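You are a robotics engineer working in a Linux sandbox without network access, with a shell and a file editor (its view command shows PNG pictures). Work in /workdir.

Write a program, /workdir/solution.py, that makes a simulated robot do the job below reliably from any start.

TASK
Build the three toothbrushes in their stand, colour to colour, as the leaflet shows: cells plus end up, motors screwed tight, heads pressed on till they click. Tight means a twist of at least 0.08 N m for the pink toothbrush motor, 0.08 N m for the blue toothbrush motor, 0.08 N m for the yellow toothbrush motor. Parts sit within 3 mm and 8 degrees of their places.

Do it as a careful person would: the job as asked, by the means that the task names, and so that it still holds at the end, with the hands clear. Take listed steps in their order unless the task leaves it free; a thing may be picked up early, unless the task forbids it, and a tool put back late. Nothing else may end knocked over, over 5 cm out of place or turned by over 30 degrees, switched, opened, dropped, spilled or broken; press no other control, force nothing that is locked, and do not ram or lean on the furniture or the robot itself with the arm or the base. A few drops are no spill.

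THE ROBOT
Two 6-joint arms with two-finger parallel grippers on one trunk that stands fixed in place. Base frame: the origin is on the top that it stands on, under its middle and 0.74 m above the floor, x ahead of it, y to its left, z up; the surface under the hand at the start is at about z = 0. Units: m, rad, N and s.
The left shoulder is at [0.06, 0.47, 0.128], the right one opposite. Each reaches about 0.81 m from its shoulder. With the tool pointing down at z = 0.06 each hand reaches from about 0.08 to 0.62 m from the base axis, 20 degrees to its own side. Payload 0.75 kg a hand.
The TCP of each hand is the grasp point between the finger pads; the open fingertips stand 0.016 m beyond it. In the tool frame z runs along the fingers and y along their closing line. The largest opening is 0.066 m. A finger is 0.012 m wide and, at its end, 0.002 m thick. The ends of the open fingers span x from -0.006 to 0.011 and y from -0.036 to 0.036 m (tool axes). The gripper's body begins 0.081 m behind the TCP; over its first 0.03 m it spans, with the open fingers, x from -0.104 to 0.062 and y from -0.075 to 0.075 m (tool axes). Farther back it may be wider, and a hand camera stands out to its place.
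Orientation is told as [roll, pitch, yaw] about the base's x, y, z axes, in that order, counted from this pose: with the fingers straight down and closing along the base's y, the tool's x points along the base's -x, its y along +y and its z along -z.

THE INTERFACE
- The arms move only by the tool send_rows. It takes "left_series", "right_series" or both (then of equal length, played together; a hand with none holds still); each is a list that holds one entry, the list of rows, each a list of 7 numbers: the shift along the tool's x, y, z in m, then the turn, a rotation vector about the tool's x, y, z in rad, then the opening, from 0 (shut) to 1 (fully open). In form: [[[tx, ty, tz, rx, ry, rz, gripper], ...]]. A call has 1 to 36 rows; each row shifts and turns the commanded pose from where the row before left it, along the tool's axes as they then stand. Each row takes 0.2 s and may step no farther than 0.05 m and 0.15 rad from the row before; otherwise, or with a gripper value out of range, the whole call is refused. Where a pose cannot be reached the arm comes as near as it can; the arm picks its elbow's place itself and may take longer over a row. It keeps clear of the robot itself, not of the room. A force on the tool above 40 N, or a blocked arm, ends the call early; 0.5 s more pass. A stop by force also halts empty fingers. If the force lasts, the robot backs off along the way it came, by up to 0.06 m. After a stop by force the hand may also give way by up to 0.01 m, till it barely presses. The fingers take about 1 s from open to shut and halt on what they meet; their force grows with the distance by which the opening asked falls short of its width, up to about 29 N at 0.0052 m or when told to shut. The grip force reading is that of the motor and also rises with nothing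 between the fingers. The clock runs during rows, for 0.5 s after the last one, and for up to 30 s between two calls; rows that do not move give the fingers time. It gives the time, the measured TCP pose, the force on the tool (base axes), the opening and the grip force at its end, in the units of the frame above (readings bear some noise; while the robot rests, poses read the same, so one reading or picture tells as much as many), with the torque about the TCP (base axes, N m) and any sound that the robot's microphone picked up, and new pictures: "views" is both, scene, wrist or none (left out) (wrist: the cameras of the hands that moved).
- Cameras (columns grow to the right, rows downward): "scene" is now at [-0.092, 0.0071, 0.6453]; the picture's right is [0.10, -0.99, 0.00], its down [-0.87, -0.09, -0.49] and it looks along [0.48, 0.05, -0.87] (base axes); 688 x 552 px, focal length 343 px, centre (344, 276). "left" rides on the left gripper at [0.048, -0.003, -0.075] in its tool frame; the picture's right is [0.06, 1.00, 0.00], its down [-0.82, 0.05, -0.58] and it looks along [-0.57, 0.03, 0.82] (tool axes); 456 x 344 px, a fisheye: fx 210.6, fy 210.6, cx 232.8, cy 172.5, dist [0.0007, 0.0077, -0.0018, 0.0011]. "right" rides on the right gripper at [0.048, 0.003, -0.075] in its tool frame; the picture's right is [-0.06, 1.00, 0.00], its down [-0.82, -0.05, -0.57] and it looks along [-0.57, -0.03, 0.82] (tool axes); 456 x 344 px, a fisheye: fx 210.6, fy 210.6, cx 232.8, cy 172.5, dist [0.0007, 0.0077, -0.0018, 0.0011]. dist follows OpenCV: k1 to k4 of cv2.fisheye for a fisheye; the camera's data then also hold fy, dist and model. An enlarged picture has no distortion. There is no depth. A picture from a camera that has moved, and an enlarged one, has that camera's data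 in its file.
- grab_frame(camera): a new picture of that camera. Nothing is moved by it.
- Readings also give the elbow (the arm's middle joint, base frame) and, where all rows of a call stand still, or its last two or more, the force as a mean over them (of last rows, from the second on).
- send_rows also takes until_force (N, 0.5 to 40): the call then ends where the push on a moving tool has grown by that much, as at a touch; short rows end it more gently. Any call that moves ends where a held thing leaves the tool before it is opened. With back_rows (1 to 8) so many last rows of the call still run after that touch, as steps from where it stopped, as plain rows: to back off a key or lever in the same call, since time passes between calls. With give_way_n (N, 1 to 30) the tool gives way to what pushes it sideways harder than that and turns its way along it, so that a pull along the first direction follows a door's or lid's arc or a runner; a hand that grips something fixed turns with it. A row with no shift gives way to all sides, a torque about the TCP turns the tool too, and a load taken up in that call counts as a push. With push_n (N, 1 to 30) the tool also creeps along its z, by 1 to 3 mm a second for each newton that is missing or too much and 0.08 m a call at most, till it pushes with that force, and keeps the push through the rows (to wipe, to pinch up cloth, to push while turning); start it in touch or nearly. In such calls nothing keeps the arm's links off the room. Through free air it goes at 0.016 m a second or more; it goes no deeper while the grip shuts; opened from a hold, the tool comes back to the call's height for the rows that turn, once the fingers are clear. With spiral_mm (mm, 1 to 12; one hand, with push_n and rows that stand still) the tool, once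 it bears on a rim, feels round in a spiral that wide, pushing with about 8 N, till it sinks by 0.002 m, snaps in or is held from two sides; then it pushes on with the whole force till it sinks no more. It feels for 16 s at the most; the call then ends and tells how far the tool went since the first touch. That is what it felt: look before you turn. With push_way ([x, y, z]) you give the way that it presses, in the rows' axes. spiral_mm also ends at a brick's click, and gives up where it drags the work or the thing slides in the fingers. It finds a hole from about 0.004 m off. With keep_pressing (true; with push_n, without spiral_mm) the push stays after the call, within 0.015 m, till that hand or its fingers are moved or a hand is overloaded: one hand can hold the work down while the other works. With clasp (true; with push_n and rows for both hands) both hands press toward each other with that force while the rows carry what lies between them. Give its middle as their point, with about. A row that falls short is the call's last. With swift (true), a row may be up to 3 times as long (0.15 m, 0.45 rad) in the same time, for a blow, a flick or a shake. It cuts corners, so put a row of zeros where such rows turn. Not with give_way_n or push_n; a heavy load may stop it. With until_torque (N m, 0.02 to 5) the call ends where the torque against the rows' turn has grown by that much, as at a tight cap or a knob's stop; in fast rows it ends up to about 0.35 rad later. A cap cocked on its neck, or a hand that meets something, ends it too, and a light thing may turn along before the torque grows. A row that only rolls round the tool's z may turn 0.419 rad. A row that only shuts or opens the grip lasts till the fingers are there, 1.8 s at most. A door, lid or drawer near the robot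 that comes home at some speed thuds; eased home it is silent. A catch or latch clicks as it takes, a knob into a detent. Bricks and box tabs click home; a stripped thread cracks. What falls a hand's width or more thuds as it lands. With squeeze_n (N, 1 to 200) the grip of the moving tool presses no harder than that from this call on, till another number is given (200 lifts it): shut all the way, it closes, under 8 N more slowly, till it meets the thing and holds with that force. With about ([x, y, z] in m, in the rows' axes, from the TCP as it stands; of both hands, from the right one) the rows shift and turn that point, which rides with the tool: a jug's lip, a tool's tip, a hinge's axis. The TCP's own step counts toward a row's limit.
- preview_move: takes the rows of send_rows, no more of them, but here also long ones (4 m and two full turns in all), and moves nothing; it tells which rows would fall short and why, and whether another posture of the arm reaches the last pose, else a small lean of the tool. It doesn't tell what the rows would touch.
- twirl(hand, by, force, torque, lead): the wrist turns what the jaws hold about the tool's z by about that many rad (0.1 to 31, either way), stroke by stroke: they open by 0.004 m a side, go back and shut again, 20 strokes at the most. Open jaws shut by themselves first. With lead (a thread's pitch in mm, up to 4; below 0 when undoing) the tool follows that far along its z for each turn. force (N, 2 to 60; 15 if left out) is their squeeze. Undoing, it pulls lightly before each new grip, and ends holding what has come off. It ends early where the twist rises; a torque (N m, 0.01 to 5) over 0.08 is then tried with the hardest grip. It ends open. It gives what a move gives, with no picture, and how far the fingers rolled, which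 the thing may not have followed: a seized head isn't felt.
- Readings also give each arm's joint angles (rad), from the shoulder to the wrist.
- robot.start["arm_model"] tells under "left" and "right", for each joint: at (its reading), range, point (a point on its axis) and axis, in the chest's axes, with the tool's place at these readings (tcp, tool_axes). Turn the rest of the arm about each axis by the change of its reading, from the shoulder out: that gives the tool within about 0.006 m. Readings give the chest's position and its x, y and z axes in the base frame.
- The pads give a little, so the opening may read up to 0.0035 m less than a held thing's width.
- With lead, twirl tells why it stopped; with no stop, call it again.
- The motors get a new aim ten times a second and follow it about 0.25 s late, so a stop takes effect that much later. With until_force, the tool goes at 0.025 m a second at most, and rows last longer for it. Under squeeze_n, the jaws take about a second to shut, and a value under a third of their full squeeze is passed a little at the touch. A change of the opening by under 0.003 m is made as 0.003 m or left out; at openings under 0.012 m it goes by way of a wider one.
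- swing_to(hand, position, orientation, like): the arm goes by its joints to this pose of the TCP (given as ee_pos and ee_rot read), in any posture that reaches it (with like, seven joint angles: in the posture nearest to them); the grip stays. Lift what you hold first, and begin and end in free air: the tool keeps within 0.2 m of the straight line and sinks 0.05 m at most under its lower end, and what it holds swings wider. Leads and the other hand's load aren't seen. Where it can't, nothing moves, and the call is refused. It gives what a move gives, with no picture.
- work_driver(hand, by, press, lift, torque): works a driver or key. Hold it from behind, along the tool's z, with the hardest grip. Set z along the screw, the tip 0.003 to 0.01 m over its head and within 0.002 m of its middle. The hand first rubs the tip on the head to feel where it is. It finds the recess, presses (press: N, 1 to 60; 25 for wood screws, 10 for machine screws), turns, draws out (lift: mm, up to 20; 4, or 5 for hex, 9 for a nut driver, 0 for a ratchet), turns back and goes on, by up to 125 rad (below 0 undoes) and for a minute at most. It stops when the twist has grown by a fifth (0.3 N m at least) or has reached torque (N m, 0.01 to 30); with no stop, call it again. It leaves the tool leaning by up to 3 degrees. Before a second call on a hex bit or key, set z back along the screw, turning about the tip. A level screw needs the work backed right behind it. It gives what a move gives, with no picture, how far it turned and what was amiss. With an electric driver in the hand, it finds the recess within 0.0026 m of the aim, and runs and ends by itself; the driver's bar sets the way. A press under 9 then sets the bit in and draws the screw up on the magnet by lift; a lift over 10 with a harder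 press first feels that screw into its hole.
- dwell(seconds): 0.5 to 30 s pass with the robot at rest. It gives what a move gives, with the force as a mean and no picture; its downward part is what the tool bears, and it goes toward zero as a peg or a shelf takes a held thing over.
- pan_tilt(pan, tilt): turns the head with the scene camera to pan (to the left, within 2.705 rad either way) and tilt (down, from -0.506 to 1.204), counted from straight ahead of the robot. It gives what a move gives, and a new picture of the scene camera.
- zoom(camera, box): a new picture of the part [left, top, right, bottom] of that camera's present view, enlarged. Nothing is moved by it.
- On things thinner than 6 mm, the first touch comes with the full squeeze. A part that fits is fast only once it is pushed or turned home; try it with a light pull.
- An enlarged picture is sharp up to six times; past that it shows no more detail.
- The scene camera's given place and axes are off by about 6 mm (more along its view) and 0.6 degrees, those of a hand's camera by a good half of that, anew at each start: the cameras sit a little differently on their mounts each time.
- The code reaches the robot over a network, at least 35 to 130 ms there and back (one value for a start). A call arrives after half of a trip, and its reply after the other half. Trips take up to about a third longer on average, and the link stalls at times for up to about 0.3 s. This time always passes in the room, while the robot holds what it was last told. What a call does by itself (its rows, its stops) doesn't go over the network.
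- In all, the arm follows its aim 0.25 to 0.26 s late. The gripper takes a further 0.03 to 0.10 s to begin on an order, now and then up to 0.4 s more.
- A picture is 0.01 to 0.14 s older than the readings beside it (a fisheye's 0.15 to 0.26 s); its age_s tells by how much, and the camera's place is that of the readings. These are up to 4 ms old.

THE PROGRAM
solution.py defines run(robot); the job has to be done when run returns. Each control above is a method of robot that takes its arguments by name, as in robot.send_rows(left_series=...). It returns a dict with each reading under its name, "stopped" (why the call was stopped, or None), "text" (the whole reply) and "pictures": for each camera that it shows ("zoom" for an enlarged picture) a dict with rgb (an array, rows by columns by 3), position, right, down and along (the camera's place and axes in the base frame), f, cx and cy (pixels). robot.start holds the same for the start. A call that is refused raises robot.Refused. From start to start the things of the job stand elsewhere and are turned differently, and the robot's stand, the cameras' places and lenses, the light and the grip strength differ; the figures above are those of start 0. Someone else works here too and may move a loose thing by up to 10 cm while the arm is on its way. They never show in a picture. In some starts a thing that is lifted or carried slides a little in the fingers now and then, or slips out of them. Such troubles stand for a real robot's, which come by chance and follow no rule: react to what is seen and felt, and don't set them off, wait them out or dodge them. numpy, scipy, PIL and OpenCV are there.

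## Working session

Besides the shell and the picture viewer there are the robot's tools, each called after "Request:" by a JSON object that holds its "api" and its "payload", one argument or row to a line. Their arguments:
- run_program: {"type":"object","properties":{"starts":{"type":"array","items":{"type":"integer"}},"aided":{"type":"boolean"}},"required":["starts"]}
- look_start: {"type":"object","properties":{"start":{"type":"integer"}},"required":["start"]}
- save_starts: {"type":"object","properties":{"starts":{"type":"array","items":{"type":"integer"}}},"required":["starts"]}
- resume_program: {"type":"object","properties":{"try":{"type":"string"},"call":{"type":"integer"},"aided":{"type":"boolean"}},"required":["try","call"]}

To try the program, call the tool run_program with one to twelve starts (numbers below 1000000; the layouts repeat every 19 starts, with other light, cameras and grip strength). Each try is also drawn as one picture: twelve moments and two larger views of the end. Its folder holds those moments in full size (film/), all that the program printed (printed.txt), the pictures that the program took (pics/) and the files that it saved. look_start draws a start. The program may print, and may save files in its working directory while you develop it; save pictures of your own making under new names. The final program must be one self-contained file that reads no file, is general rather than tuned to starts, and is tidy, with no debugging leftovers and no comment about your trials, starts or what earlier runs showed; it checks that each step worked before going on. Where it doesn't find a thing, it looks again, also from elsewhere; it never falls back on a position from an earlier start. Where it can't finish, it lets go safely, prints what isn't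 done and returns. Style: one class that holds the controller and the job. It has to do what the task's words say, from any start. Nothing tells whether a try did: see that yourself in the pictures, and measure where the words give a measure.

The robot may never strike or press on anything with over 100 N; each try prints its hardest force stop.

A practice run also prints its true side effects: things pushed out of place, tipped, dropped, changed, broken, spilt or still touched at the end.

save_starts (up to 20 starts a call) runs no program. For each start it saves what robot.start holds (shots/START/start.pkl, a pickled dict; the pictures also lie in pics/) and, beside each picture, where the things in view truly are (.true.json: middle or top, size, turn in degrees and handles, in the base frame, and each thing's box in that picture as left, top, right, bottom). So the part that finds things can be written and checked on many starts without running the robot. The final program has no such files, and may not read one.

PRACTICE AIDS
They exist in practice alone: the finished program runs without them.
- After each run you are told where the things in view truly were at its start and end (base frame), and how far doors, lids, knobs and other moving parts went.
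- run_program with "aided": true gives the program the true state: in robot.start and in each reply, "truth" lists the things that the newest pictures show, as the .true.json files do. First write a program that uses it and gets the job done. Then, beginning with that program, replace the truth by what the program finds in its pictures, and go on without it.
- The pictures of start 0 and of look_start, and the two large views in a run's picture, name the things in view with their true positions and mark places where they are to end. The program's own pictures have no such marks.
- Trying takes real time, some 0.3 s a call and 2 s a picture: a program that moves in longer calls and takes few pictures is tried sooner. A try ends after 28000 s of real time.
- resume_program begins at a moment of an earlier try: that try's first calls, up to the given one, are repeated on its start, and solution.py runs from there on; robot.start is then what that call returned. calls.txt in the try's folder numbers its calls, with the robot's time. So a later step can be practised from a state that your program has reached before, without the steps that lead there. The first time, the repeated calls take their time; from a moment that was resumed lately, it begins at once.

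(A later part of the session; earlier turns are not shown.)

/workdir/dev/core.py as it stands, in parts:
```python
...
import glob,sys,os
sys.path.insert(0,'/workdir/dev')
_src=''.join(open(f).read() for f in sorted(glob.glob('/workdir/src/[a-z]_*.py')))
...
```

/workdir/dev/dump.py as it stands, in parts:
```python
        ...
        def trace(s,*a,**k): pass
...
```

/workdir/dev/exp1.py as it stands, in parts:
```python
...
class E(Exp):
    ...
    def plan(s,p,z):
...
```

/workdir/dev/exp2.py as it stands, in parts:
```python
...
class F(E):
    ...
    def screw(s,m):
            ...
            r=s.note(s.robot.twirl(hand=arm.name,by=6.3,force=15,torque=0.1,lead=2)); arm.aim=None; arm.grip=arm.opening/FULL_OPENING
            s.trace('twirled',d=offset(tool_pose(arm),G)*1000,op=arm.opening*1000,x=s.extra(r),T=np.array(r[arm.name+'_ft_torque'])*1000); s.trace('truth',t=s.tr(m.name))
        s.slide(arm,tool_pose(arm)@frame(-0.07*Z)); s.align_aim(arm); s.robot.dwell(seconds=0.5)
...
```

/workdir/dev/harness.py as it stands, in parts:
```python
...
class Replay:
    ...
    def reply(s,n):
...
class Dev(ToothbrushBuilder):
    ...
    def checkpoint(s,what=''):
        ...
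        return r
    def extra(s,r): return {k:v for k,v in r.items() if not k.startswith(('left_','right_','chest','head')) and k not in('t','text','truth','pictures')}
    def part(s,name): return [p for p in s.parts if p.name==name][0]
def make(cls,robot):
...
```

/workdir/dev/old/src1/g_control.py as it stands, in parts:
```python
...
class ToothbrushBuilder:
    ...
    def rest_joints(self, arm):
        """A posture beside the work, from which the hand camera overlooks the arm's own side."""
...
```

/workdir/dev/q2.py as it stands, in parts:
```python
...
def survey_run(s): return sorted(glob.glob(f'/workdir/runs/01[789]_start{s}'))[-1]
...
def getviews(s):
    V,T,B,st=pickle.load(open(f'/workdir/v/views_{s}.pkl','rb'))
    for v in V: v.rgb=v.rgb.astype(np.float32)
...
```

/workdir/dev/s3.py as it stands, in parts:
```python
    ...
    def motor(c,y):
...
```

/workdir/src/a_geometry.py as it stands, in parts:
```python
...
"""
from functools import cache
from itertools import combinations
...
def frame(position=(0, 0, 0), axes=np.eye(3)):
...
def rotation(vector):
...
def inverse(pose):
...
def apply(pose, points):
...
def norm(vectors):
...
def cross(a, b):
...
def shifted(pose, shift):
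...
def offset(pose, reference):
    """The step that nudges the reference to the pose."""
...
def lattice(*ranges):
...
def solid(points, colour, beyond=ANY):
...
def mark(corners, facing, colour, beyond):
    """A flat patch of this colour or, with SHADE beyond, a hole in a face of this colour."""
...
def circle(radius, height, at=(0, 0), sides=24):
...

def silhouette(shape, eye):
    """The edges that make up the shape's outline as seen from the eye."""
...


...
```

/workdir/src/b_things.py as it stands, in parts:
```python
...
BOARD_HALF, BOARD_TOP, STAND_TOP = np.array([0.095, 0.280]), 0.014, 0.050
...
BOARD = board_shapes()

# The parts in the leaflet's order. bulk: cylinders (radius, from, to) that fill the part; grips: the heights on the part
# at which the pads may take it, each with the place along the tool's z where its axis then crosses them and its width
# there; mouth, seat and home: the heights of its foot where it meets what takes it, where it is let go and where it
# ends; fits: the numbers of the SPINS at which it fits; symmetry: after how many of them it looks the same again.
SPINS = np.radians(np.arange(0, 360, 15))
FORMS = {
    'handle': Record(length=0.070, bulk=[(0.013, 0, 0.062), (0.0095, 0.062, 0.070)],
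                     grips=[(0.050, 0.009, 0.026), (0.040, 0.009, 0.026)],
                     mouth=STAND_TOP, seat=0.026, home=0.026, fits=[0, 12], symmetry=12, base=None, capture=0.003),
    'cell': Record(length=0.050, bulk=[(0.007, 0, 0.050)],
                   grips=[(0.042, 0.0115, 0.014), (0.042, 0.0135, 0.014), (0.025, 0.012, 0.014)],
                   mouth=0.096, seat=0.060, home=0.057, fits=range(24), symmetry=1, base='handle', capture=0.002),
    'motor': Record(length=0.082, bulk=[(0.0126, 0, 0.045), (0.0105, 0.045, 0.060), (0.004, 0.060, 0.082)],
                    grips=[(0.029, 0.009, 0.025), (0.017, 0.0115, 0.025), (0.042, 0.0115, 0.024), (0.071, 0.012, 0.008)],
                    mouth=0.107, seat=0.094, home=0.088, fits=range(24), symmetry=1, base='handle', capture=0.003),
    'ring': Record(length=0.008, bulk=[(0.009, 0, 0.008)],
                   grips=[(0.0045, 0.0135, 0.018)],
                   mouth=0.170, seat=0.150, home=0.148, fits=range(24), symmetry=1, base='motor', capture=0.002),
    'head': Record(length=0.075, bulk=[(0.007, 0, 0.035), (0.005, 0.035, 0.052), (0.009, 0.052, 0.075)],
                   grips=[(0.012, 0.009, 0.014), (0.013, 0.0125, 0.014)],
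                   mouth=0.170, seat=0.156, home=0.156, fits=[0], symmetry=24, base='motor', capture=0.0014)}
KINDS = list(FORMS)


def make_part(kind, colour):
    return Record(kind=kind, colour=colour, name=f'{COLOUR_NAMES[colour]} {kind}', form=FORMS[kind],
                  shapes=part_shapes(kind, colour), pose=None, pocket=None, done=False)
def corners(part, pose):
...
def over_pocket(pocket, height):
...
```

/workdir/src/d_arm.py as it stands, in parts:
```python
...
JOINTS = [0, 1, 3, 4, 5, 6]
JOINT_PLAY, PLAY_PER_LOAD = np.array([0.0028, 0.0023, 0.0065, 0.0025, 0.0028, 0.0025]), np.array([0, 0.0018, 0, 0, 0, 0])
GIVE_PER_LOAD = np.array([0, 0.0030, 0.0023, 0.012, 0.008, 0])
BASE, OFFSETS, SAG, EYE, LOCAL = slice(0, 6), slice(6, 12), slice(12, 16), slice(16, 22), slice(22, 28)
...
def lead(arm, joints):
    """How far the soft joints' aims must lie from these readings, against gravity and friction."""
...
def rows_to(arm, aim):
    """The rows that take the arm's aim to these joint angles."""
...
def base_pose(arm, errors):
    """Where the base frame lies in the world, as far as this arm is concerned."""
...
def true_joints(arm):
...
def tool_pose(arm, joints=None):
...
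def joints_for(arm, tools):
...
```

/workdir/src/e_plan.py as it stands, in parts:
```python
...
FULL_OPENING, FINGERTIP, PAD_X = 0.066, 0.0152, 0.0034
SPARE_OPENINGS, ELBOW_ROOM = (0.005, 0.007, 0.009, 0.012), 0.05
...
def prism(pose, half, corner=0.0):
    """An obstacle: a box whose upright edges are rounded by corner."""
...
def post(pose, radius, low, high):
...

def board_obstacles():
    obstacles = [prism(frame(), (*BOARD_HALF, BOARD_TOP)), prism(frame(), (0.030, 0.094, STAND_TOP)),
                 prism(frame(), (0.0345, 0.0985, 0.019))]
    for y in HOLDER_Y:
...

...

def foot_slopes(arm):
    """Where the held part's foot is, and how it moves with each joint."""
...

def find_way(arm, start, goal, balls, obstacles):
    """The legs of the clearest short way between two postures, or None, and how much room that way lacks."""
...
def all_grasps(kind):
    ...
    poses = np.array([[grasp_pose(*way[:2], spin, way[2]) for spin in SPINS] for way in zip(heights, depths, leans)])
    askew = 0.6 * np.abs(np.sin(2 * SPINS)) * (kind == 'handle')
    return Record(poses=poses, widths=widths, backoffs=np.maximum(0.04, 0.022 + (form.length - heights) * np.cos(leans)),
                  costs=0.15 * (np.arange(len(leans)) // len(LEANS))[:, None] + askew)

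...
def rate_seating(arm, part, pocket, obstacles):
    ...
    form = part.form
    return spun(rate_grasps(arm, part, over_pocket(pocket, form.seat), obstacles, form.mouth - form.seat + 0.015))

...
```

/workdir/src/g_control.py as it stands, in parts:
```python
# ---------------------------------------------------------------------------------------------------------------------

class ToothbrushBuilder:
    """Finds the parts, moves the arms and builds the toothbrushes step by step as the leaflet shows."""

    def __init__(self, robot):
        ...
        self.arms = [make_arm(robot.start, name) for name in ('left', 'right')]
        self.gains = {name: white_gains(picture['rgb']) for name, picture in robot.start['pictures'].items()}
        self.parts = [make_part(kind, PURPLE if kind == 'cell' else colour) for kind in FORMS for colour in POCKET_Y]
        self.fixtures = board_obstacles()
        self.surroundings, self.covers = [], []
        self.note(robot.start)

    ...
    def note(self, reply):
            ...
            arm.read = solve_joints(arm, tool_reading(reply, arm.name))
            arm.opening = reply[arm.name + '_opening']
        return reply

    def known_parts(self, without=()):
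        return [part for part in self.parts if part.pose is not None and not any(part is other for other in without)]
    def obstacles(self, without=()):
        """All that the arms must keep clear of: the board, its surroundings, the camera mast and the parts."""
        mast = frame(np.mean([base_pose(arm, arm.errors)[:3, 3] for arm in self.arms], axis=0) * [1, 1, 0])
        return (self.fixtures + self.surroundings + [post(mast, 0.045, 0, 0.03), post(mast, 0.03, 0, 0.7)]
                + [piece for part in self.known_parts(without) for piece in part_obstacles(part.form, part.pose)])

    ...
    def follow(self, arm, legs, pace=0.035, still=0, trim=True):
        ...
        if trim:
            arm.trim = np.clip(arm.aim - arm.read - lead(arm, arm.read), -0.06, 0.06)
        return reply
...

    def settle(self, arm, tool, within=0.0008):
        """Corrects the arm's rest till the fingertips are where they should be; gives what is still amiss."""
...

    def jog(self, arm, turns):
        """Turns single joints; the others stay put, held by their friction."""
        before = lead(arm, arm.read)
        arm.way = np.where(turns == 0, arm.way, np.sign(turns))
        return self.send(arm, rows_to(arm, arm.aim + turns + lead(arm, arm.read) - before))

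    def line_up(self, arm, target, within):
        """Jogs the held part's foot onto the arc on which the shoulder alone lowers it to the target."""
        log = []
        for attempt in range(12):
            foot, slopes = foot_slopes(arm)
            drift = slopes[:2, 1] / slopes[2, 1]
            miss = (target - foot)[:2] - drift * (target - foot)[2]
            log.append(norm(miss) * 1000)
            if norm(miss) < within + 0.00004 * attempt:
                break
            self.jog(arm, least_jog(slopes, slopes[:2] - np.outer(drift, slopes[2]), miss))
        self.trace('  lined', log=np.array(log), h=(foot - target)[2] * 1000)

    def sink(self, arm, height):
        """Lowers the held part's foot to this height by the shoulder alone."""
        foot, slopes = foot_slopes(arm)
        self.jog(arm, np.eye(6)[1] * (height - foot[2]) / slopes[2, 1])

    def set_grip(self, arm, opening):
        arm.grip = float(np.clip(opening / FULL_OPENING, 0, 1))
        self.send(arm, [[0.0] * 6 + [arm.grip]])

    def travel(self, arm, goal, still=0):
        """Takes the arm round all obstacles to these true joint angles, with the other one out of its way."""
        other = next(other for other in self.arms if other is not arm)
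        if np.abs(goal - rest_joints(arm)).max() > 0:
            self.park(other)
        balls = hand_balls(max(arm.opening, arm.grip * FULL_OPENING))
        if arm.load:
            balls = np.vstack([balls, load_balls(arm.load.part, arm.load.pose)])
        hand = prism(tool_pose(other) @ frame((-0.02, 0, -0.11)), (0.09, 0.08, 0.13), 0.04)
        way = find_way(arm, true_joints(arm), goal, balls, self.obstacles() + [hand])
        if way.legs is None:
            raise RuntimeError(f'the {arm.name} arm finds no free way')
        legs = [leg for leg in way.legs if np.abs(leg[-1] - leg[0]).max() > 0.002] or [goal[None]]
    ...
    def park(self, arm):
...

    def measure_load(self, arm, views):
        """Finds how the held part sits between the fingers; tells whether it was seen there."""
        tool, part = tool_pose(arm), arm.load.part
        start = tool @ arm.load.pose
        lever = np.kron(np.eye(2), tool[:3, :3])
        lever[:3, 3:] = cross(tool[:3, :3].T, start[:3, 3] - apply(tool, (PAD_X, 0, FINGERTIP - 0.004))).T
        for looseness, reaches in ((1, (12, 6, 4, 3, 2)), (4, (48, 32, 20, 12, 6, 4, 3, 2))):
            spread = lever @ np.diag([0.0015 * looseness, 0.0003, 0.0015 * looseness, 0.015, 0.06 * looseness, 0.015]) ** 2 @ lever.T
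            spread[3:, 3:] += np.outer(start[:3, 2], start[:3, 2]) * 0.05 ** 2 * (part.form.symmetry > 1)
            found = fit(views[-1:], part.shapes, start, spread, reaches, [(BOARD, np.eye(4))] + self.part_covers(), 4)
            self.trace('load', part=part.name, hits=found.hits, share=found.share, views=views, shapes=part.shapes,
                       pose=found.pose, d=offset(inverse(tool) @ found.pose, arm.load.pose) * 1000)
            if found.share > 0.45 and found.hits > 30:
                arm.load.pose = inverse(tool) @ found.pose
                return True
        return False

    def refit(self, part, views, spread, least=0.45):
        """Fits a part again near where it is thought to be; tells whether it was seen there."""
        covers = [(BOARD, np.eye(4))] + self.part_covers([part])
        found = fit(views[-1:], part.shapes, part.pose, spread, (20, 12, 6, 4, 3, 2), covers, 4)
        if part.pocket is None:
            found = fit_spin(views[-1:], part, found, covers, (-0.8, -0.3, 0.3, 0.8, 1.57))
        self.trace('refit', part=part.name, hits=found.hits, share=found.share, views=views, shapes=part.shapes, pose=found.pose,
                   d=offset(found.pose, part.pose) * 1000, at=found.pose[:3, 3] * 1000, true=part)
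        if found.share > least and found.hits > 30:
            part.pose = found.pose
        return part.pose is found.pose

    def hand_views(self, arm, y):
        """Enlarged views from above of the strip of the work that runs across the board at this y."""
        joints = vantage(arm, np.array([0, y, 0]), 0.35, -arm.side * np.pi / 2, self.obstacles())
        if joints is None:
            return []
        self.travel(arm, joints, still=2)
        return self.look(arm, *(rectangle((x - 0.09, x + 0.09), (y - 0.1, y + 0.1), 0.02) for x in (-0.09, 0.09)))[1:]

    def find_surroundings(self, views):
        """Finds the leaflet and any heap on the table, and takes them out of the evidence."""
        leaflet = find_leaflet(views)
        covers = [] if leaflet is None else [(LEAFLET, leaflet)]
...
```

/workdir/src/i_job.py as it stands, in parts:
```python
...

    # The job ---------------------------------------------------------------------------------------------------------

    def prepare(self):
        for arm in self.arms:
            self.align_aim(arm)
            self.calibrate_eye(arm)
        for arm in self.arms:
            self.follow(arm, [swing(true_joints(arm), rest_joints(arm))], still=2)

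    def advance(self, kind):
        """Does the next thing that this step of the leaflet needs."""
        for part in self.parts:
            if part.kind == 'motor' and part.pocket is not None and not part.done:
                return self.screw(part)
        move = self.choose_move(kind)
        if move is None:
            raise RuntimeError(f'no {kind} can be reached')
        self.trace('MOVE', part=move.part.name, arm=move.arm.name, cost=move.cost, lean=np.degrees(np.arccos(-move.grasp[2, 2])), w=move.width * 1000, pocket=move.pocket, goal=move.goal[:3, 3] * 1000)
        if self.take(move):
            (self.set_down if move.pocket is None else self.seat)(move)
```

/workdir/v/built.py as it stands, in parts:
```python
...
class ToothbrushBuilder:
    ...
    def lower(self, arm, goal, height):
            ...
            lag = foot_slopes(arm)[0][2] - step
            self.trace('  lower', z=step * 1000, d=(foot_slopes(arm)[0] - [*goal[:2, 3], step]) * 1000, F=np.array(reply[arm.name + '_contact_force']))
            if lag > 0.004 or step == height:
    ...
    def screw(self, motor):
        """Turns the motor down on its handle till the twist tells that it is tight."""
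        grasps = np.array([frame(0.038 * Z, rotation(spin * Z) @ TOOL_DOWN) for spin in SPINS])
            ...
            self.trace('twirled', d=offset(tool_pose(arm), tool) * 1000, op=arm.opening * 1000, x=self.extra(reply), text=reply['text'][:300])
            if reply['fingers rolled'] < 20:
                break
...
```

```bash
cd /workdir; cp -r src v/src_bak_0330; python3 - <<'EOF'
import re
def sub(path, old, new, count=1):
    s=open(path).read()
    assert old in s, (path, old[:60])
    open(path,'w').write(s.replace(old,new,count))

# ---- geometry
sub('src/a_geometry.py','''def silhouette(shape, eye):''','''def moved(shape, pose):
    if shape.planes is None:
        return mark(apply(pose, shape.points), pose[:3, :3] @ shape.facing, shape.colour, shape.beyond)
    return solid(apply(pose, shape.points), shape.colour, shape.beyond)


def silhouette(shape, eye):''')

# ---- things
s=open('src/b_things.py').read()
a=s.index("# The parts in the leaflet's order."); b=s.index("KINDS = list(FORMS)")
s=s[:a]+'''# The parts in the leaflet's order.
#   bulk      cylinders (radius, from, to) that fill the part
#   grips     (height on the part, place along the tool's z, width) at which the pads may take it
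#   rim, mouth, seat, home
#             the heights of its foot where it may first touch, where it must be lined up best, where it is let go and
#             where it ends
#   entry     how far below the mouth it has surely gone in
#   fits      the numbers of the SPINS at which it fits; symmetry: after how many of them it looks the same again
SPINS = np.radians(np.arange(0, 360, 15))
FORMS = {
    'handle': Record(length=0.070, bulk=[(0.013, 0, 0.062), (0.0095, 0.062, 0.070)],
                     grips=[(0.050, 0.009, 0.026), (0.040, 0.009, 0.026)],
                     rim=STAND_TOP, mouth=STAND_TOP, seat=0.026, home=0.026, entry=0.004, fits=[0, 12], symmetry=12),
    'cell': Record(length=0.050, bulk=[(0.007, 0, 0.050)],
                   grips=[(0.042, 0.0115, 0.014), (0.042, 0.0135, 0.014), (0.025, 0.012, 0.014)],
                   rim=0.096, mouth=0.096, seat=0.060, home=0.057, entry=0.004, fits=range(24), symmetry=1),
    'motor': Record(length=0.082, bulk=[(0.0126, 0, 0.045), (0.0105, 0.045, 0.060), (0.004, 0.060, 0.082)],
                    grips=[(0.029, 0.009, 0.025), (0.017, 0.0115, 0.025), (0.042, 0.0115, 0.024), (0.071, 0.012, 0.008)],
                    rim=0.107, mouth=0.096, seat=0.094, home=0.087, entry=0.0013, fits=range(24), symmetry=1),
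    'ring': Record(length=0.008, bulk=[(0.009, 0, 0.008)],
                   grips=[(0.0045, 0.0135, 0.018)],
                   rim=0.169, mouth=0.169, seat=0.149, home=0.147, entry=0.004, fits=range(24), symmetry=1),
    'head': Record(length=0.075, bulk=[(0.007, 0, 0.035), (0.005, 0.035, 0.052), (0.009, 0.052, 0.075)],
                   grips=[(0.012, 0.009, 0.014), (0.013, 0.0125, 0.014)],
                   rim=0.169, mouth=0.169, seat=0.1555, home=0.1555, entry=0.0022, fits=[0], symmetry=24)}
'''+s[b:]
open('src/b_things.py','w').write(s)

# ---- arm
sub('src/d_arm.py','''JOINT_PLAY, PLAY_PER_LOAD = np.array([0.0028, 0.0023, 0.0065, 0.0025, 0.0028, 0.0025]), np.array([0, 0.0018, 0, 0, 0, 0])
GIVE_PER_LOAD = np.array([0, 0.0030, 0.0023, 0.012, 0.008, 0])''','''JOINT_PLAY = np.array([0.0028, 0.0023, 0.0075, 0.0035, 0.0038, 0.0035])
PLAY_PER_LOAD = np.array([0, 0.0018, 0, 0, 0, 0])
GIVE_PER_LOAD = np.array([0, 0.0030, 0.0023, 0.012, 0.008, 0])
JOG_SCATTER = np.array([0.0012, 0.0020, 0.0015, 0.003, 0.003, 0.003])''')

# ---- plan
s=open('src/e_plan.py').read()
a=s.index("def foot_slopes(arm):"); b=s.index("def find_way(")
s=s[:a]+'''def point_slopes(arm, point):
    """Where this point of the tool frame is, and how it moves with each joint."""
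    places = tool_pose(arm, true_joints(arm) + 1e-5 * np.eye(7, 6)) @ [*point, 1]
    return places[6, :3], (places[:6, :3] - places[6, :3]).T / 1e-5


def foot_slopes(arm):
    return point_slopes(arm, arm.load.pose[:3, 3])


def foot_height(arm):
    return foot_slopes(arm)[0][2]


def hover_joints(arm, pose, height):
    """The posture from which the shoulder alone lowers the held part's foot from this height to the pose."""
    joints = joints_for(arm, pose @ inverse(arm.load.pose)) + np.outer([0, -0.03], np.eye(6)[1])
    low, high = (tool_pose(arm, joints) @ arm.load.pose)[:, 2, 3]
    return joints[0] + (joints[1] - joints[0]) * (height - low) / (high - low)


def least_jog(effects, miss):
    """The turns of one or two joints, which have these effects, that take the miss out with the least scatter."""
    best = Record(cost=np.inf, turns=None)
    for chosen in (list(some) for count in (1, 2) for some in combinations(range(6), count)):
        damped, wanted = np.vstack([effects[:, chosen], 0.03 * np.eye(len(chosen))]), np.pad(miss, (0, len(chosen)))
        angles = np.linalg.lstsq(damped, wanted, rcond=None)[0]
        cost = np.sum((damped @ angles - wanted) ** 2) + 0.3 * np.sum((JOG_SCATTER[chosen] * damped) ** 2)
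        if cost < best.cost:
            best = Record(cost=cost, turns=angles @ np.eye(6)[chosen])
    return best.turns


'''+s[b:]
s=s.replace('''def board_obstacles():
    obstacles = [prism(frame(), (*BOARD_HALF, BOARD_TOP)), prism(frame(), (0.030, 0.094, STAND_TOP)),
                 prism(frame(), (0.0345, 0.0985, 0.019))]''','''def fixed_obstacles():
    """The board with the stand and the holders, and the bounds of the workplace: wall, curtain and shelf."""
    obstacles = [prism(frame(), (*BOARD_HALF, BOARD_TOP)), prism(frame(), (0.030, 0.094, STAND_TOP)),
                 prism(frame(), (0.0345, 0.0985, 0.019)), prism(frame(0.5 * X), (0.195, 1, 1)),
                 prism(frame(0.8 * Y), (1, 0.19, 1)), prism(frame((0.5, 0, 0.9)), (0.37, 1, 0.22))]''')
s=s.replace('''    askew = 0.6 * np.abs(np.sin(2 * SPINS)) * (kind == 'handle')
''','''    askew = 0.6 * np.abs(np.sin(2 * SPINS)) * (kind == 'handle')
    past_bristles = 0.8 * np.outer(np.abs(leans) < 0.5, np.sin(SPINS) ** 2) * (kind == 'head')
''').replace("[:, None] + askew)","[:, None] + askew + past_bristles)")
s=s.replace("form.mouth - form.seat + 0.015","form.rim - form.seat + 0.015")
s+='''

def plan_aside(arm, obstacles):
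    """The cheapest move that sets the held part down on a free place."""
    part, load = arm.load.part, arm.load
    spins = [frame(axes=rotation(spin * Z)) for spin in SPINS]
    goals = np.array([pose @ spin for poses in free_poses(part, obstacles) for pose in poses for spin in spins])
    costs = rate_stations(arm, goals @ inverse(load.pose), load.width + SPARE_OPENINGS[0], np.full(len(goals), load.backoff),
                          0.03, obstacles) + 3 * norm(goals[:, :2, 3] - tool_pose(arm)[:2, 3])
    return Record(arm=arm, part=part, cost=costs.min(), goal=goals[np.argmin(costs)], pocket=None)
'''
open('src/e_plan.py','w').write(s)

# ---- control
s=open('src/g_control.py').read()
s=s.replace("self.fixtures = board_obstacles()","self.fixtures = fixed_obstacles()")
s=s.replace('''        self.surroundings, self.covers = [], []
''','''        self.surroundings, self.covers, self.clicked = [], [], False
''')
s=s.replace('''            arm.opening = reply[arm.name + '_opening']
        return reply
''','''            arm.opening = reply[arm.name + '_opening']
        self.clicked = self.clicked or 'snap' in str(reply.get('heard'))
        return reply
''')
s=s.replace('''        """All that the arms must keep clear of: the board, its surroundings, the camera mast and the parts."""
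        mast = frame(np.mean([base_pose(arm, arm.errors)[:3, 3] for arm in self.arms], axis=0) * [1, 1, 0])
        return (self.fixtures + self.surroundings + [post(mast, 0.045, 0, 0.03), post(mast, 0.03, 0, 0.7)]
''','''        """All that the hands must keep clear of: the fixtures, their surroundings, the robot itself and the parts."""
        feet = [apply(base_pose(arm, arm.errors), arm.shoulder) * [1, 1, 0] for arm in self.arms]
        mast = frame(np.mean([base_pose(arm, arm.errors)[:3, 3] for arm in self.arms], axis=0) * [1, 1, 0])
        return (self.fixtures + self.surroundings + [post(mast, 0.045, 0, 0.03), post(mast, 0.03, 0, 0.7)]
                + [post(frame(foot), 0.08, 0, 0.17) for foot in feet]
''')
s=s.replace('''            arm.trim = np.clip(arm.aim - arm.read - lead(arm, arm.read), -0.06, 0.06)''','''            arm.trim = arm.trim + 0.25 * np.clip(arm.aim - arm.read - lead(arm, arm.read) - arm.trim, -0.02, 0.02)''')
a=s.index("    def settle(self"); b=s.index("    def set_grip(")
s=s[:a]+'''    def jog(self, arm, turns):
        """Turns single joints; the others are relieved of all strain, so that their friction holds them."""
        arm.way = np.sign(turns)
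        self.send(arm, rows_to(arm, arm.read + turns + lead(arm, arm.read) + arm.trim))

    def home_in(self, arm, point, target, weights, within):
        """Jogs a point of the tool frame till its weighted miss of the target is small; tells whether it got there."""
        urge, log = np.zeros(6), []
        for attempt in range(25):
            place, slopes = point_slopes(arm, point)
            miss = weights @ (target - place)
            log.append(norm(miss) * 1000)
            if norm(miss) < within + 0.00003 * attempt:
                self.trace('  homed', log=np.array(log), d=(place - target) * 1000)
                return True
            if norm(target - place) > 0.008:
                break
            turns, before = least_jog(weights @ slopes, miss), arm.read
            urge = np.where(urge * turns > 0, urge, 0)
            self.jog(arm, turns + urge)
            urge = np.where(np.abs(arm.read - before) < 0.0007, np.clip(urge + 0.002 * np.sign(turns), -0.01, 0.01), 0)
        self.trace('  NOT homed', log=np.array(log), d=(place - target) * 1000)
        return False

    def settle(self, arm, tool, within=0.0005):
        """Corrects the fingertips' place, above all along their closing line; tells whether they got there."""
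        return self.home_in(arm, FINGERTIP * Z, apply(tool, FINGERTIP * Z), (tool[:3, :3] * [0.45, 1, 0.45]).T, within)

    def line_up(self, arm, mouth, height, within=0.0004):
        """Brings the held part's foot, at about this height, onto the arc on which the shoulder lowers it to the mouth."""
        foot, slopes = foot_slopes(arm)
        arc = slopes[:, 1] / slopes[2, 1]
        weights = np.diag([1, 1, 1.2]) - np.outer(arc, Z)
        return self.home_in(arm, arm.load.pose[:3, 3], mouth + arc * (height - mouth[2]), weights, within)

    def sink(self, arm, height):
        """Lowers the held part's foot to this height by the shoulder alone."""
        foot, slopes = foot_slopes(arm)
        self.jog(arm, np.eye(6)[1] * (height - foot[2]) / slopes[2, 1])

    def rise(self, arm, height):
        """Lifts the hand straight up by so much."""
        self.follow(arm, [raised(arm, true_joints(arm), height)], 0.015)

'''+s[b:]
a=s.index("    def measure_load("); b=s.index("    def hand_views(")
s=s[:a]+'''    def measure_load(self, arm, views):
        """Finds how the held part sits between the fingers; tells whether it was seen there."""
        tool, part = tool_pose(arm), arm.load.part
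        start = tool @ arm.load.pose
        lever = np.kron(np.eye(2), tool[:3, :3])
        lever[:3, 3:] = cross(tool[:3, :3].T, start[:3, 3] - apply(tool, (PAD_X, 0, FINGERTIP - 0.004))).T
        for loose, reaches in ((1, (24, 16, 10, 6, 4, 3, 2)), (4, (64, 48, 32, 20, 12, 6, 4, 3, 2))):
            spread = lever @ np.diag([0.002 * loose, 0.0003, 0.002 * loose, 0.03, 0.08 * loose, 0.03]) ** 2 @ lever.T
            spread[3:, 3:] += np.outer(start[:3, 2], start[:3, 2]) * 0.1 ** 2 * (part.form.symmetry > 1)
            found = fit(views[-1:], part.shapes, start, spread, reaches, [(BOARD, np.eye(4))] + self.part_covers(), 4, 0.5)
            self.trace('load', part=part.name, hits=found.hits, share=found.share, views=views, shapes=part.shapes,
                       pose=found.pose, d=offset(inverse(tool) @ found.pose, arm.load.pose) * 1000, true=part)
            if found.share > 0.45 and found.hits > 30:
                arm.load.pose = inverse(tool) @ found.pose
                return True
        return False

    def measure_stack(self, views, pocket):
        """Fits all that stands in this pocket as one thing; gives the pose of its handle and whether it was seen."""
        stack = [part for part in self.parts if part.pocket == pocket]
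        handle = stack[0]
        places = [frame((part.form.home - handle.form.home) * Z) for part in stack]
        shapes = [moved(shape, place) for part, place in zip(stack, places) for shape in part.shapes]
        found = fit(views[-1:], shapes, handle.pose, stack_spread(handle.pose, 0.0005), (20, 12, 6, 4, 3, 2),
                    [(BOARD, np.eye(4))] + self.part_covers(stack), 4, 0.5)
        self.trace('stack', top=stack[-1].name, hits=found.hits, share=found.share, views=views, shapes=shapes, pose=found.pose,
                   at=apply(found.pose, places[-1][:3, 3] + stack[-1].form.length * Z) * 1000, axis=found.pose[:2, 2] * 1000)
        seen = found.share > 0.3 and found.hits > 15
        if seen:
            for part, place in zip(stack, places):
                part.pose = found.pose @ place
        return handle.pose, seen

    def refit(self, part, views, spread, least=0.45):
        """Fits a part again near where it is thought to be; tells whether it was seen there."""
        covers, seated = [(BOARD, np.eye(4))] + self.part_covers([part]), part.pocket is not None
        found = fit(views[-1:], part.shapes, part.pose, spread, (32, 20, 12, 6, 4, 3, 2)[1 - seated:], covers, 4, 0.5 * seated)
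        if not seated:
            found = fit_spin(views[-1:], part, found, covers, (-0.8, -0.3, 0.3, 0.8, 1.57))
        self.trace('refit', part=part.name, hits=found.hits, share=found.share, views=views, shapes=part.shapes, pose=found.pose,
                   d=offset(found.pose, part.pose) * 1000, true=part)
        if found.share > least and found.hits > 30:
            part.pose = found.pose
        return part.pose is found.pose

'''+s[b:]
open('src/g_control.py','w').write(s)
EOF
grep -n "fixtures" src/*.py
```

```text
src/g_control.py:11:        self.fixtures = fixed_obstacles()
src/g_control.py:28:        """All that the hands must keep clear of: the fixtures, their surroundings, the robot itself and the parts."""
src/g_control.py:31:        return (self.fixtures + self.surroundings + [post(mast, 0.045, 0, 0.03), post(mast, 0.03, 0, 0.7)]
src/g_control.py:319:        return gaps(axis, 0.0, others + self.fixtures[1:2 if pose[2, 2] > 0.9 else None]).min() < 0.0005
```

```bash
cd /workdir; cat > src/h_handling.py <<'EOF'
    # Handling --------------------------------------------------------------------------------------------------------

    def inspect(self, arm, part):
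        """Measures a loose part from where the hand is; if it has gone, searches the hand camera's whole view."""
        views = self.look(arm, corners(part, part.pose))
        height, tilt = (0.0005, 0.01) if part.pose[2, 2] > 0.9 else (0.003, 0.1)
        if self.refit(part, views, pose_spread(part, part.pose, 0.004, height, tilt, 0.15), 0.55):
            return
        spots = part.pose[:2, 3] + lattice(*[np.arange(-0.16, 0.16, 0.004)] * 2)
        weigh_colours(views)
        self.find_parts(views, [part], spots)
        if part.pose is None:
            raise RuntimeError(f'the {part.name} is not where it was')

    def take(self, move):
        """Picks the part up; gives False, with the hand empty, if a closer look or a miss calls for a new plan."""
        arm, part, planned = move.arm, move.part, move.part.pose
        back = frame(-move.backoff * Z)
        arm.grip = (move.width + SPARE_OPENINGS[-1]) / FULL_OPENING
        self.travel(arm, joints_for(arm, planned @ move.grasp @ back), still=2)
        self.inspect(arm, part)
        tool = part.pose @ move.grasp
        change = offset(tool, planned @ move.grasp)
        if norm(change[:3]) > (0.006 if move.cost < EASY_COST else 0.002) or norm(change[3:]) > 0.12:
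            return False
        opening = roomy_opening(arm, tool, move.width, self.obstacles([part]))
        arm.grip, before = opening / FULL_OPENING, tool @ frame(-max(move.backoff - 0.018, 0.02) * Z)
        self.slide(arm, tool @ back)
        self.slide(arm, before)
        self.settle(arm, before, 0.0008)
        self.slide(arm, tool @ frame(-0.004 * Z), 0.01)
        self.trace('  near', d=offset(tool_pose(arm), tool @ frame(-0.004 * Z)) * 1000, op=arm.opening * 1000)
        self.slide(arm, tool, trim=False)
        if self.settle(arm, tool):
            self.jog(arm, np.zeros(6))
            self.set_grip(arm, 0)
        self.trace('  shut', op=arm.opening * 1000, d=offset(tool_pose(arm), tool) * 1000)
        if not -0.006 < arm.opening - move.width < 0.002:
            self.set_grip(arm, opening)
            self.slide(arm, tool @ back)
            return False
        held = inverse(tool_pose(arm)) @ part.pose
        middle = apply(held, apply(move.grasp, PAD_X * X)[2] * Z)
        arm.load = Record(part=part, pose=shifted(held, -middle[1] * Y), width=move.width, backoff=move.backoff)
        part.pose = None
        self.rise(arm, 0.03)
        return True

    def hold_at(self, arm, pose):
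        """The tool's pose that brings the held part to this pose."""
        if arm.opening < arm.load.width - 0.006:
            raise RuntimeError(f'the {arm.load.part.name} has slipped out of the fingers')
        return pose @ inverse(arm.load.pose)

    def lower(self, arm, goal, forces):
        """Lowers the held part straight to the goal or till it clicks; where it sticks, the next of the forces is used."""
        trim = arm.trim
        for force in forces:
            while foot_height(arm) > goal[2, 3] + 0.001 and not self.clicked:
                foot, slopes = foot_slopes(arm)
                step = min(foot[2] - goal[2, 3], 0.002 if force else 0.008)
                arm.trim = trim - force * GIVE_PER_LOAD * slopes[2]
                self.slide(arm, self.hold_at(arm, shifted(goal, (foot[2] - step - goal[2, 3]) * Z)), 0.006, trim=False)
                self.trace('  lower', f=force, d=(foot_slopes(arm)[0] - goal[:3, 3]) * 1000, F=self.force(arm), click=self.clicked)
                if foot[2] - foot_height(arm) < step / 3:
                    break
        arm.trim = trim
        self.jog(arm, np.zeros(6))

    def let_go(self, arm):
        load, tool = arm.load, tool_pose(arm)
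        self.set_grip(arm, roomy_opening(arm, tool, load.width, self.obstacles()))
        load.part.pose, arm.load = tool @ load.pose, None
        self.trace('  opened', d=offset(tool_pose(arm), tool) * 1000, foot=load.part.pose[:3, 3] * 1000)
        self.slide(arm, tool @ frame(-load.backoff * Z), still=2)

    def set_down(self, move):
        """Sets the held part down at the move's goal."""
        arm, part = move.arm, move.part
        self.travel(arm, joints_for(arm, self.hold_at(arm, shifted(move.goal, 0.02 * Z))), still=2)
        self.measure_load(arm, self.look(arm, corners(part, tool_pose(arm) @ arm.load.pose)))
        self.slide(arm, self.hold_at(arm, shifted(move.goal, 0.006 * Z)))
        self.lower(arm, shifted(move.goal, -0.0015 * Z), [0, 2])
        self.let_go(arm)
        part.pose = shifted(move.goal, (part.pose - move.goal)[:3, 3] * [1, 1, 0])
        self.inspect(arm, part)

    def find_mouth(self, arm, pocket):
        """Measures the held part and what it goes into or onto; gives the middle of that thing's mouth."""
        part = arm.load.part
        mouth = over_pocket(pocket, part.form.mouth)[:3, 3]
        held = corners(part, tool_pose(arm) @ arm.load.pose)
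        views = self.look(arm, np.vstack([held, circle(0.013, mouth[2] - 0.025, mouth)]))
        self.measure_load(arm, views)
        if part.kind == 'handle':
            return mouth
        views[-1].covers = views[-1].covers + [(part.shapes, tool_pose(arm) @ arm.load.pose)]
        handle, _ = self.measure_stack(views, pocket)
        return apply(handle, (mouth[2] - handle[2, 3]) * Z)

    def check_room(self, arm, pose):
        """Makes sure that the hand, as it now holds the part, can bring it to this pose."""
        joints = joints_for(arm, self.hold_at(arm, pose)[None])
        room = clearance(arm, joints, hand_balls(arm.load.width + 0.003), self.obstacles())
        self.trace('  room', room=room * 1000, slack=slack(arm, joints))
        if room[0] < -0.005 or slack(arm, joints)[0] < -0.07:
            raise RuntimeError(f'the {arm.load.part.name} has slid too far in the fingers')

    def approach(self, arm, goal, pocket, aside):
        """Lines the held part up just over its mouth, to which the goal is moved; tells whether that worked."""
        form = arm.load.part.form
        for _ in range(3):
            goal[:3, 3] = self.find_mouth(arm, pocket) + aside
            self.check_room(arm, shifted(goal, (form.seat - form.mouth) * Z))
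            joints = hover_joints(arm, goal, form.rim + 0.012)
            if np.abs(joints - true_joints(arm)).max() < 0.06:
                break
            self.follow(arm, [joints[None]], 0.015, still=2)
        self.follow(arm, [hover_joints(arm, goal, form.rim + 0.005)[None]], 0.015)
        if form.rim > form.mouth:
            if not self.line_up(arm, goal[:3, 3], form.rim + 0.005, 0.001):
                return False
            self.sink(arm, form.mouth + 0.005)
        return self.line_up(arm, goal[:3, 3], form.mouth + 0.005)

    def enter(self, arm, level):
        """Sinks the held part lightly; tells whether it has gone in past a rim at this level."""
        depth = level - arm.load.part.form.entry
        for harder in (0.0015, 0.003, 0.004):
            self.sink(arm, depth - harder)
            self.trace('  sunk', at=foot_slopes(arm)[0] * 1000, F=self.force(arm))
            if foot_height(arm) < depth:
                return True
        return False

    def push_home(self, arm, goal):
        """Takes the held part from its mouth down to its seat, a head till it clicks; tells whether it got there."""
        part = arm.load.part
        seat = shifted(goal, (part.form.seat - goal[2, 3]) * Z)
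        if part.kind != 'head':
            self.lower(arm, seat, [0, 3, 6])
            return foot_height(arm) < part.form.seat + 0.008
        self.lower(arm, shifted(seat, -0.004 * Z), range(3, 25, 3))
        return self.clicked or (self.measure_load(arm, self.look(arm, corners(part, seat)))
                                and foot_height(arm) < part.form.home + 0.001)

    def seat(self, move):
        """Brings the held part to its pocket and into its seat, feeling round for the mouth if it does not go in."""
        arm, part, form = move.arm, move.part, move.part.form
        goal = shifted(move.goal, (form.mouth - form.seat) * Z) @ frame(axes=rotation(HEAD_TURN * Z * (part.kind == 'head')))
        self.travel(arm, hover_joints(arm, goal, form.rim + 0.012), still=2)
        level = form.mouth
        for aside in 0.0012 * np.array([0 * X, 0 * X, X, Y, -X, -Y, 0 * X, X + Y, -X - Y, X - Y, Y - X]):
            self.clicked = False
            if self.approach(arm, goal, move.pocket, aside):
                if self.enter(arm, level) and self.push_home(arm, goal):
                    break
                level = np.clip(foot_height(arm), level, form.mouth + 0.002)
            self.rise(arm, form.rim + 0.008 - foot_height(arm))
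            self.follow(arm, [hover_joints(arm, goal, form.rim + 0.012)[None]], 0.015, still=2)
        else:
            raise RuntimeError(f'the {part.name} does not go in')
        self.clicked = False
        self.let_go(arm)
        part.pocket = move.pocket
        if not self.confirm(arm, part):
            part.pocket = None
            raise RuntimeError(f'the {part.name} is not in its seat')
        part.done = part.kind != 'motor'

    def confirm(self, arm, part):
        """Whether the part that was just let go is seen in its seat, from here or else from other sides."""
        seat = over_pocket(part.pocket, part.form.seat)
        for heading in (None, 0.8, -0.8):
            if heading is not None:
                joints = vantage(arm, seat[:3, 3], 0.2, heading - arm.side * np.pi / 2, self.obstacles())
                if joints is None:
                    continue
                self.travel(arm, joints, still=2)
            views = self.look(arm, corners(part, part.pose))
            if part.kind in ('cell', 'ring'):
                seen = self.measure_stack(views, part.pocket)[1]
            else:
                seen = self.refit(part, views, stack_spread(part.pose, 0.003), 0.4)
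            if seen and part.pose[2, 2] > 0.99 and abs(part.pose[2, 3] - seat[2, 3]) < 0.005:
                return True
        return False

    def screw(self, motor):
        """Turns the motor down on its handle, a few strokes at a time, till the twist tells that it is tight."""
        grasps = np.array([frame((TWIRL_HEIGHT + FINGERTIP) * Z, rotation(spin * Z) @ TOOL_DOWN) for spin in SPINS])
        tools, back, tight = frame(motor.pose[:3, 3]) @ grasps, frame(-0.055 * Z), False
        costs = [rate_stations(arm, tools, TWIRL_OPENING, np.full(len(tools), 0.055), 0, self.obstacles([motor]))
                 + np.abs(joints_for(arm, tools)[:, 5]) / 10 for arm in self.arms]
        number, spin = np.unravel_index(np.argmin(costs), np.shape(costs))
        arm, tool = self.arms[number], tools[spin]
        self.trace('SCREW', arm=arm.name, cost=np.min(costs))
        arm.grip = TWIRL_OPENING / FULL_OPENING
        self.travel(arm, joints_for(arm, tool @ back), still=2)
        for _ in range(8):
            if not self.refit(motor, self.look(arm, corners(motor, motor.pose)), stack_spread(motor.pose, 0.002), 0.4):
                raise RuntimeError(f'the {motor.name} is not seen on its handle')
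            if tight and motor.pose[2, 3] < motor.form.home + 0.0025:
                motor.done = True
                return
            tool = frame(apply(motor.pose, TWIRL_HEIGHT * Z) + FINGERTIP * Z, tool[:3, :3])
            self.slide(arm, tool @ frame(-0.035 * Z))
            self.slide(arm, tool)
            self.home_in(arm, np.zeros(3), tool[:3, 3], np.diag([1, 1, 0.3]), 0.0008)
            if tight:
                self.robot.twirl(hand=arm.name, by=-2, force=15, lead=-THREAD_PITCH)
            reply = self.note(self.robot.twirl(hand=arm.name, by=7, force=15, torque=TIGHT_TWIST, lead=THREAD_PITCH))
            self.trace('twirled', d=offset(tool_pose(arm), tool) * 1000, op=arm.opening * 1000, x=self.extra(reply))
            tight = 'twist' in (reply['stopped'] or '')
            motor.pose[2, 3] = max(motor.pose[2, 3] - reply['fingers rolled'] * THREAD_PITCH / 2000 / np.pi, motor.form.home)
            arm.way, arm.grip = np.zeros(6), min(arm.opening / FULL_OPENING, 1)
            arm.aim = arm.read + lead(arm, arm.read) + arm.trim
            self.rise(arm, 0.055)
            self.align_aim(arm)
            arm.grip = TWIRL_OPENING / FULL_OPENING
            self.follow(arm, [swing(true_joints(arm), joints_for(arm, tool @ back))], still=2)
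        raise RuntimeError(f'the {motor.name} does not come tight')

EOF
python3 - <<'EOF'
def sub(path, old, new, count=1):
    s=open(path).read()
    assert old in s, (path, old[:60])
    open(path,'w').write(s.replace(old,new,count))
sub('/workdir/src/b_things.py','''KINDS = list(FORMS)
''','''KINDS = list(FORMS)

# Screwing: the height of the fingertips on the motor, their opening before it, the pitch in mm and the twist in N m.
# Tightening turns the handle to the end of its play in the pocket; the head is set on half way to that.
TWIRL_HEIGHT, TWIRL_OPENING, THREAD_PITCH, TIGHT_TWIST = 0.039, 0.036, 2, 0.12
HEAD_TURN = -0.035
''')
s=open('/workdir/src/i_job.py').read()
a=s.index("    # The job ----")
s=s[:a]+'''    # The job ---------------------------------------------------------------------------------------------------------

    def prepare(self):
        for arm in self.arms:
            self.align_aim(arm)
            self.calibrate_eye(arm)
        for arm in self.arms:
            self.follow(arm, [swing(true_joints(arm), rest_joints(arm))], still=2)

    def advance(self):
        """Does the next thing that the leaflet's first unfinished step needs."""
        for part in self.parts:
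            if part.kind == 'motor' and part.pocket is not None and not part.done:
                return self.screw(part)
        kind = next(part.kind for part in self.parts if not part.done)
        move = self.choose_move(kind)
        if move is None:
            raise RuntimeError(f'no {kind} is found within reach')
        self.trace('MOVE', part=move.part.name, arm=move.arm.name, cost=move.cost, lean=np.degrees(np.arccos(-move.grasp[2, 2])), w=move.width * 1000, pocket=move.pocket, goal=move.goal[:3, 3] * 1000)
        if self.take(move):
            (self.set_down if move.pocket is None else self.seat)(move)

    def clear_hands(self):
        """Lifts both hands out of the work, sets down what they hold and parks them."""
        for arm in self.arms:
            if arm.load and arm.opening < arm.load.width - 0.006:
                arm.load = None
            if not arm.load:
                self.set_grip(arm, arm.opening + 0.006)
            arm.trim, height = np.zeros(6), foot_height(arm) if arm.load else tool_pose(arm)[2, 3]
            if height < 0.25:
                self.rise(arm, 0.25 - height)
            self.align_aim(arm)
        for arm in self.arms:
            if arm.load:
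                self.set_down(plan_aside(arm, self.obstacles()))
        for arm in self.arms:
            self.park(arm)

    def attempt(self, *actions):
        """Does the actions in turn; tells whether they all went through."""
        try:
            for action in actions:
                action()
        except (RuntimeError, self.robot.Refused) as trouble:
            print(f'Trouble: {trouble}')
            self.trace('TROUBLE', why=str(trouble))
            return False
        return True

    def build(self):
        """Works through the leaflet. After any trouble the hands are cleared and the work is looked over anew."""
        going, troubles = self.attempt(self.prepare, self.survey), 0
        for _ in range(MOST_STEPS):
            troubles += not going
            if troubles > MOST_TROUBLES or all(part.done for part in self.parts):
                break
            going = self.attempt(self.advance) if going else self.attempt(self.clear_hands, self.survey)
        if not (going and self.attempt(*(partial(self.park, arm) for arm in self.arms))):
            self.attempt(self.clear_hands)
        undone = [part.name for part in self.parts if not part.done]
        print('Not done: ' + ', '.join(undone) if undone else 'All three toothbrushes are built.')


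def run(robot):
    ToothbrushBuilder(robot).build()
'''
open('/workdir/src/i_job.py','w').write(s)
sub('/workdir/src/a_geometry.py','from functools import cache','from functools import cache, partial')
sub('/workdir/src/g_control.py','''class ToothbrushBuilder:''','''MOST_STEPS, MOST_TROUBLES = 90, 12


class ToothbrushBuilder:''')
sub('/workdir/src/g_control.py','''# ---------------------------------------------------------------------------------------------------------------------

MOST_STEPS''','''# ---------------------------------------------------------------------------------------------------------------------
# The controller and the job

MOST_STEPS''')
# harness
sub('/workdir/dev/harness.py',"""if not k.startswith(('left_','right_','chest','head')) and""","""if not k.startswith(('left','right','chest','head')) and""")
sub('/workdir/dev/harness.py',"""    def part(s,name)""","""    def force(s,arm): return np.array(s.last[arm.name+'_contact_force'],float)
    def advance(s):
        s.checkpoint(); return super().advance()
    def part(s,name)""")
EOF
cat > dev/full.py <<'EOF'
import sys; sys.path.insert(0,'/workdir/dev')
from harness import *
import traceback
class E(Dev):
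    def prepare(s):
        if s.t<0.01: super().prepare()
        else: s.skip=True
    def survey(s):
        if not s.__dict__.pop('skip',False): super().survey()
    def go(s): s.build()
def run(robot):
    b=make(E,robot)
    try: b.go()
    except Exception: print(traceback.format_exc()[-600:])
    print(f't={b.t:.0f}')
EOF
cat > dev/mock.py <<'EOF'
"""logic test without the simulator: perfect arms, fits that return their start"""
import sys; sys.path.insert(0,'/workdir/dev')
import core,harness,io,importlib
from harness import *
from q2 import survey_run
class Mock:
    mock=True
    class Refused(Exception): pass
    def __init__(s,k):
        s.R=Replay(survey_run(k)); s.start=s.R.start; s.T={h:tool_reading(s.start,h) for h in('left','right')}; s.op={'left':.066,'right':.066}; s.t=1; s._n=0; s.b=None; s.pics=0; s.tw=0
    def reply(s,**x):
        r=dict(dict(t=s.t,stopped=None,text='',pictures={}),**x); s._n+=1
        for h,T in s.T.items():
            a=[a for a in s.b.arms if a.name==h][0] if s.b else None
            if a:
                q=solve_joints(a,T); T=links(a,q-lead(a,q-lead(a,q))).tool
                if a.load and a.load.part.kind=='head' and abs(a.load.part.form.home-foot_height(a))<.004 and abs(foot_slopes(a)[0][1])<.07: r['heard']='snap'
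            r[h+'_ee_pos']=T[:3,3]; r[h+'_ee_rot']=Rotation.from_matrix(T[:3,:3]@TOOL_DOWN).as_euler('xyz'); r[h+'_opening']=s.op[h]; r[h+'_contact_force']=[0,0,0]; r[h+'_ft_torque']=[0,0,0]
        return r
    def send_rows(s,**kw):
        for h in s.T:
            for row in kw.get(h+'_series',[[]])[0]:
                if norm(np.array(row[:3]))>.05 or norm(np.array(row[3:6]))>.15 or not 0<=row[6]<=1: raise s.Refused(str(row))
                s.T[h]=s.T[h]@frame(row[:3],rotation(row[3:6])); s.op[h]=row[6]*.066 or s.b.mw-.0015; s.t+=.2
        s.t+=.6; return s.reply()
    def swing_to(s,hand,position,orientation): s.T[hand]=frame(position,Rotation.from_euler('xyz',orientation).as_matrix()@TOOL_DOWN); return s.reply()
    def dwell(s,seconds): return s.reply()
    def twirl(s,**kw): s.t+=50; s.tw+=1; return s.reply(**{'fingers rolled':9,'stopped':None if s.tw%3 else 'the twist'})
    def grab_frame(s,camera): s.pics+=1; return dict(pictures={camera:s.start['pictures'][camera]})
    def zoom(s,camera,box): s.pics+=1; return dict(pictures={'zoom':s.start['pictures'][camera]})
def fakefit(views,shapes,start,spread,*a,**k): return Record(pose=start.copy(),information=np.zeros((6,6)),hits=100,share=.9,seen=[])
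core.fit=fakefit
mod=importlib.import_module(sys.argv[1])
class M(mod.E):
    def take(s,m): s.mw=m.width; return super().take(m)
    def trace(s,label,views=None,shapes=None,pose=None,true=None,**kw): super().trace(label,**kw)
    def survey(s): pass
    def attempt(s,*a):
        ok=super().attempt(*a)
        if not ok: raise SystemError('trouble')
        return ok
def mock(k):
    R=Mock(k); st=pickle.load(open(f'state_{k}.pkl','rb')); b=M(R,open(f'mock_{k}.txt','w')); R.b=b; t0=time.process_time()
    b.surroundings=st['surroundings']; b.covers=st['covers']; b.only=k%3
    for a,o in zip(b.arms,st['arms']): a.base,a.errors,a.spread=o.base,o.errors,o.spread
    for p,o in zip(b.parts,st['parts']): p.pose=o.pose
    try: b.go()
    except SystemError: pass
    except Exception as e: import traceback; print(traceback.format_exc()[-700:])
    L=open(f'mock_{k}.txt').read().split('\n'); C=[float(l.split('cost=')[1].split()[0]) for l in L if ' MOVE ' in l]
    print(k,f't={R.t:.0f} calls={R._n} pics={R.pics} cpu={time.process_time()-t0:.0f} done={sum(p.done for p in b.parts)} moves={len(C)} worst={np.sort(C)[-4:]}',flush=True)
os.chdir('/workdir/v')
for k in map(int,sys.argv[2:]): mock(k)
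EOF
export OMP_NUM_THREADS=1; (python3 dev/mock.py full 0 & python3 dev/mock.py full 9; wait)
```

```text
Trouble: the right arm finds no free way
9 t=851 calls=287 pics=102 cpu=36 done=10 moves=13 worst=[1.7  2.47 4.03 4.44]
Trouble: the blue head is not in its seat
0 t=1003 calls=360 pics=128 cpu=47 done=13 moves=16 worst=[2.75 2.95 3.91 3.93]
```

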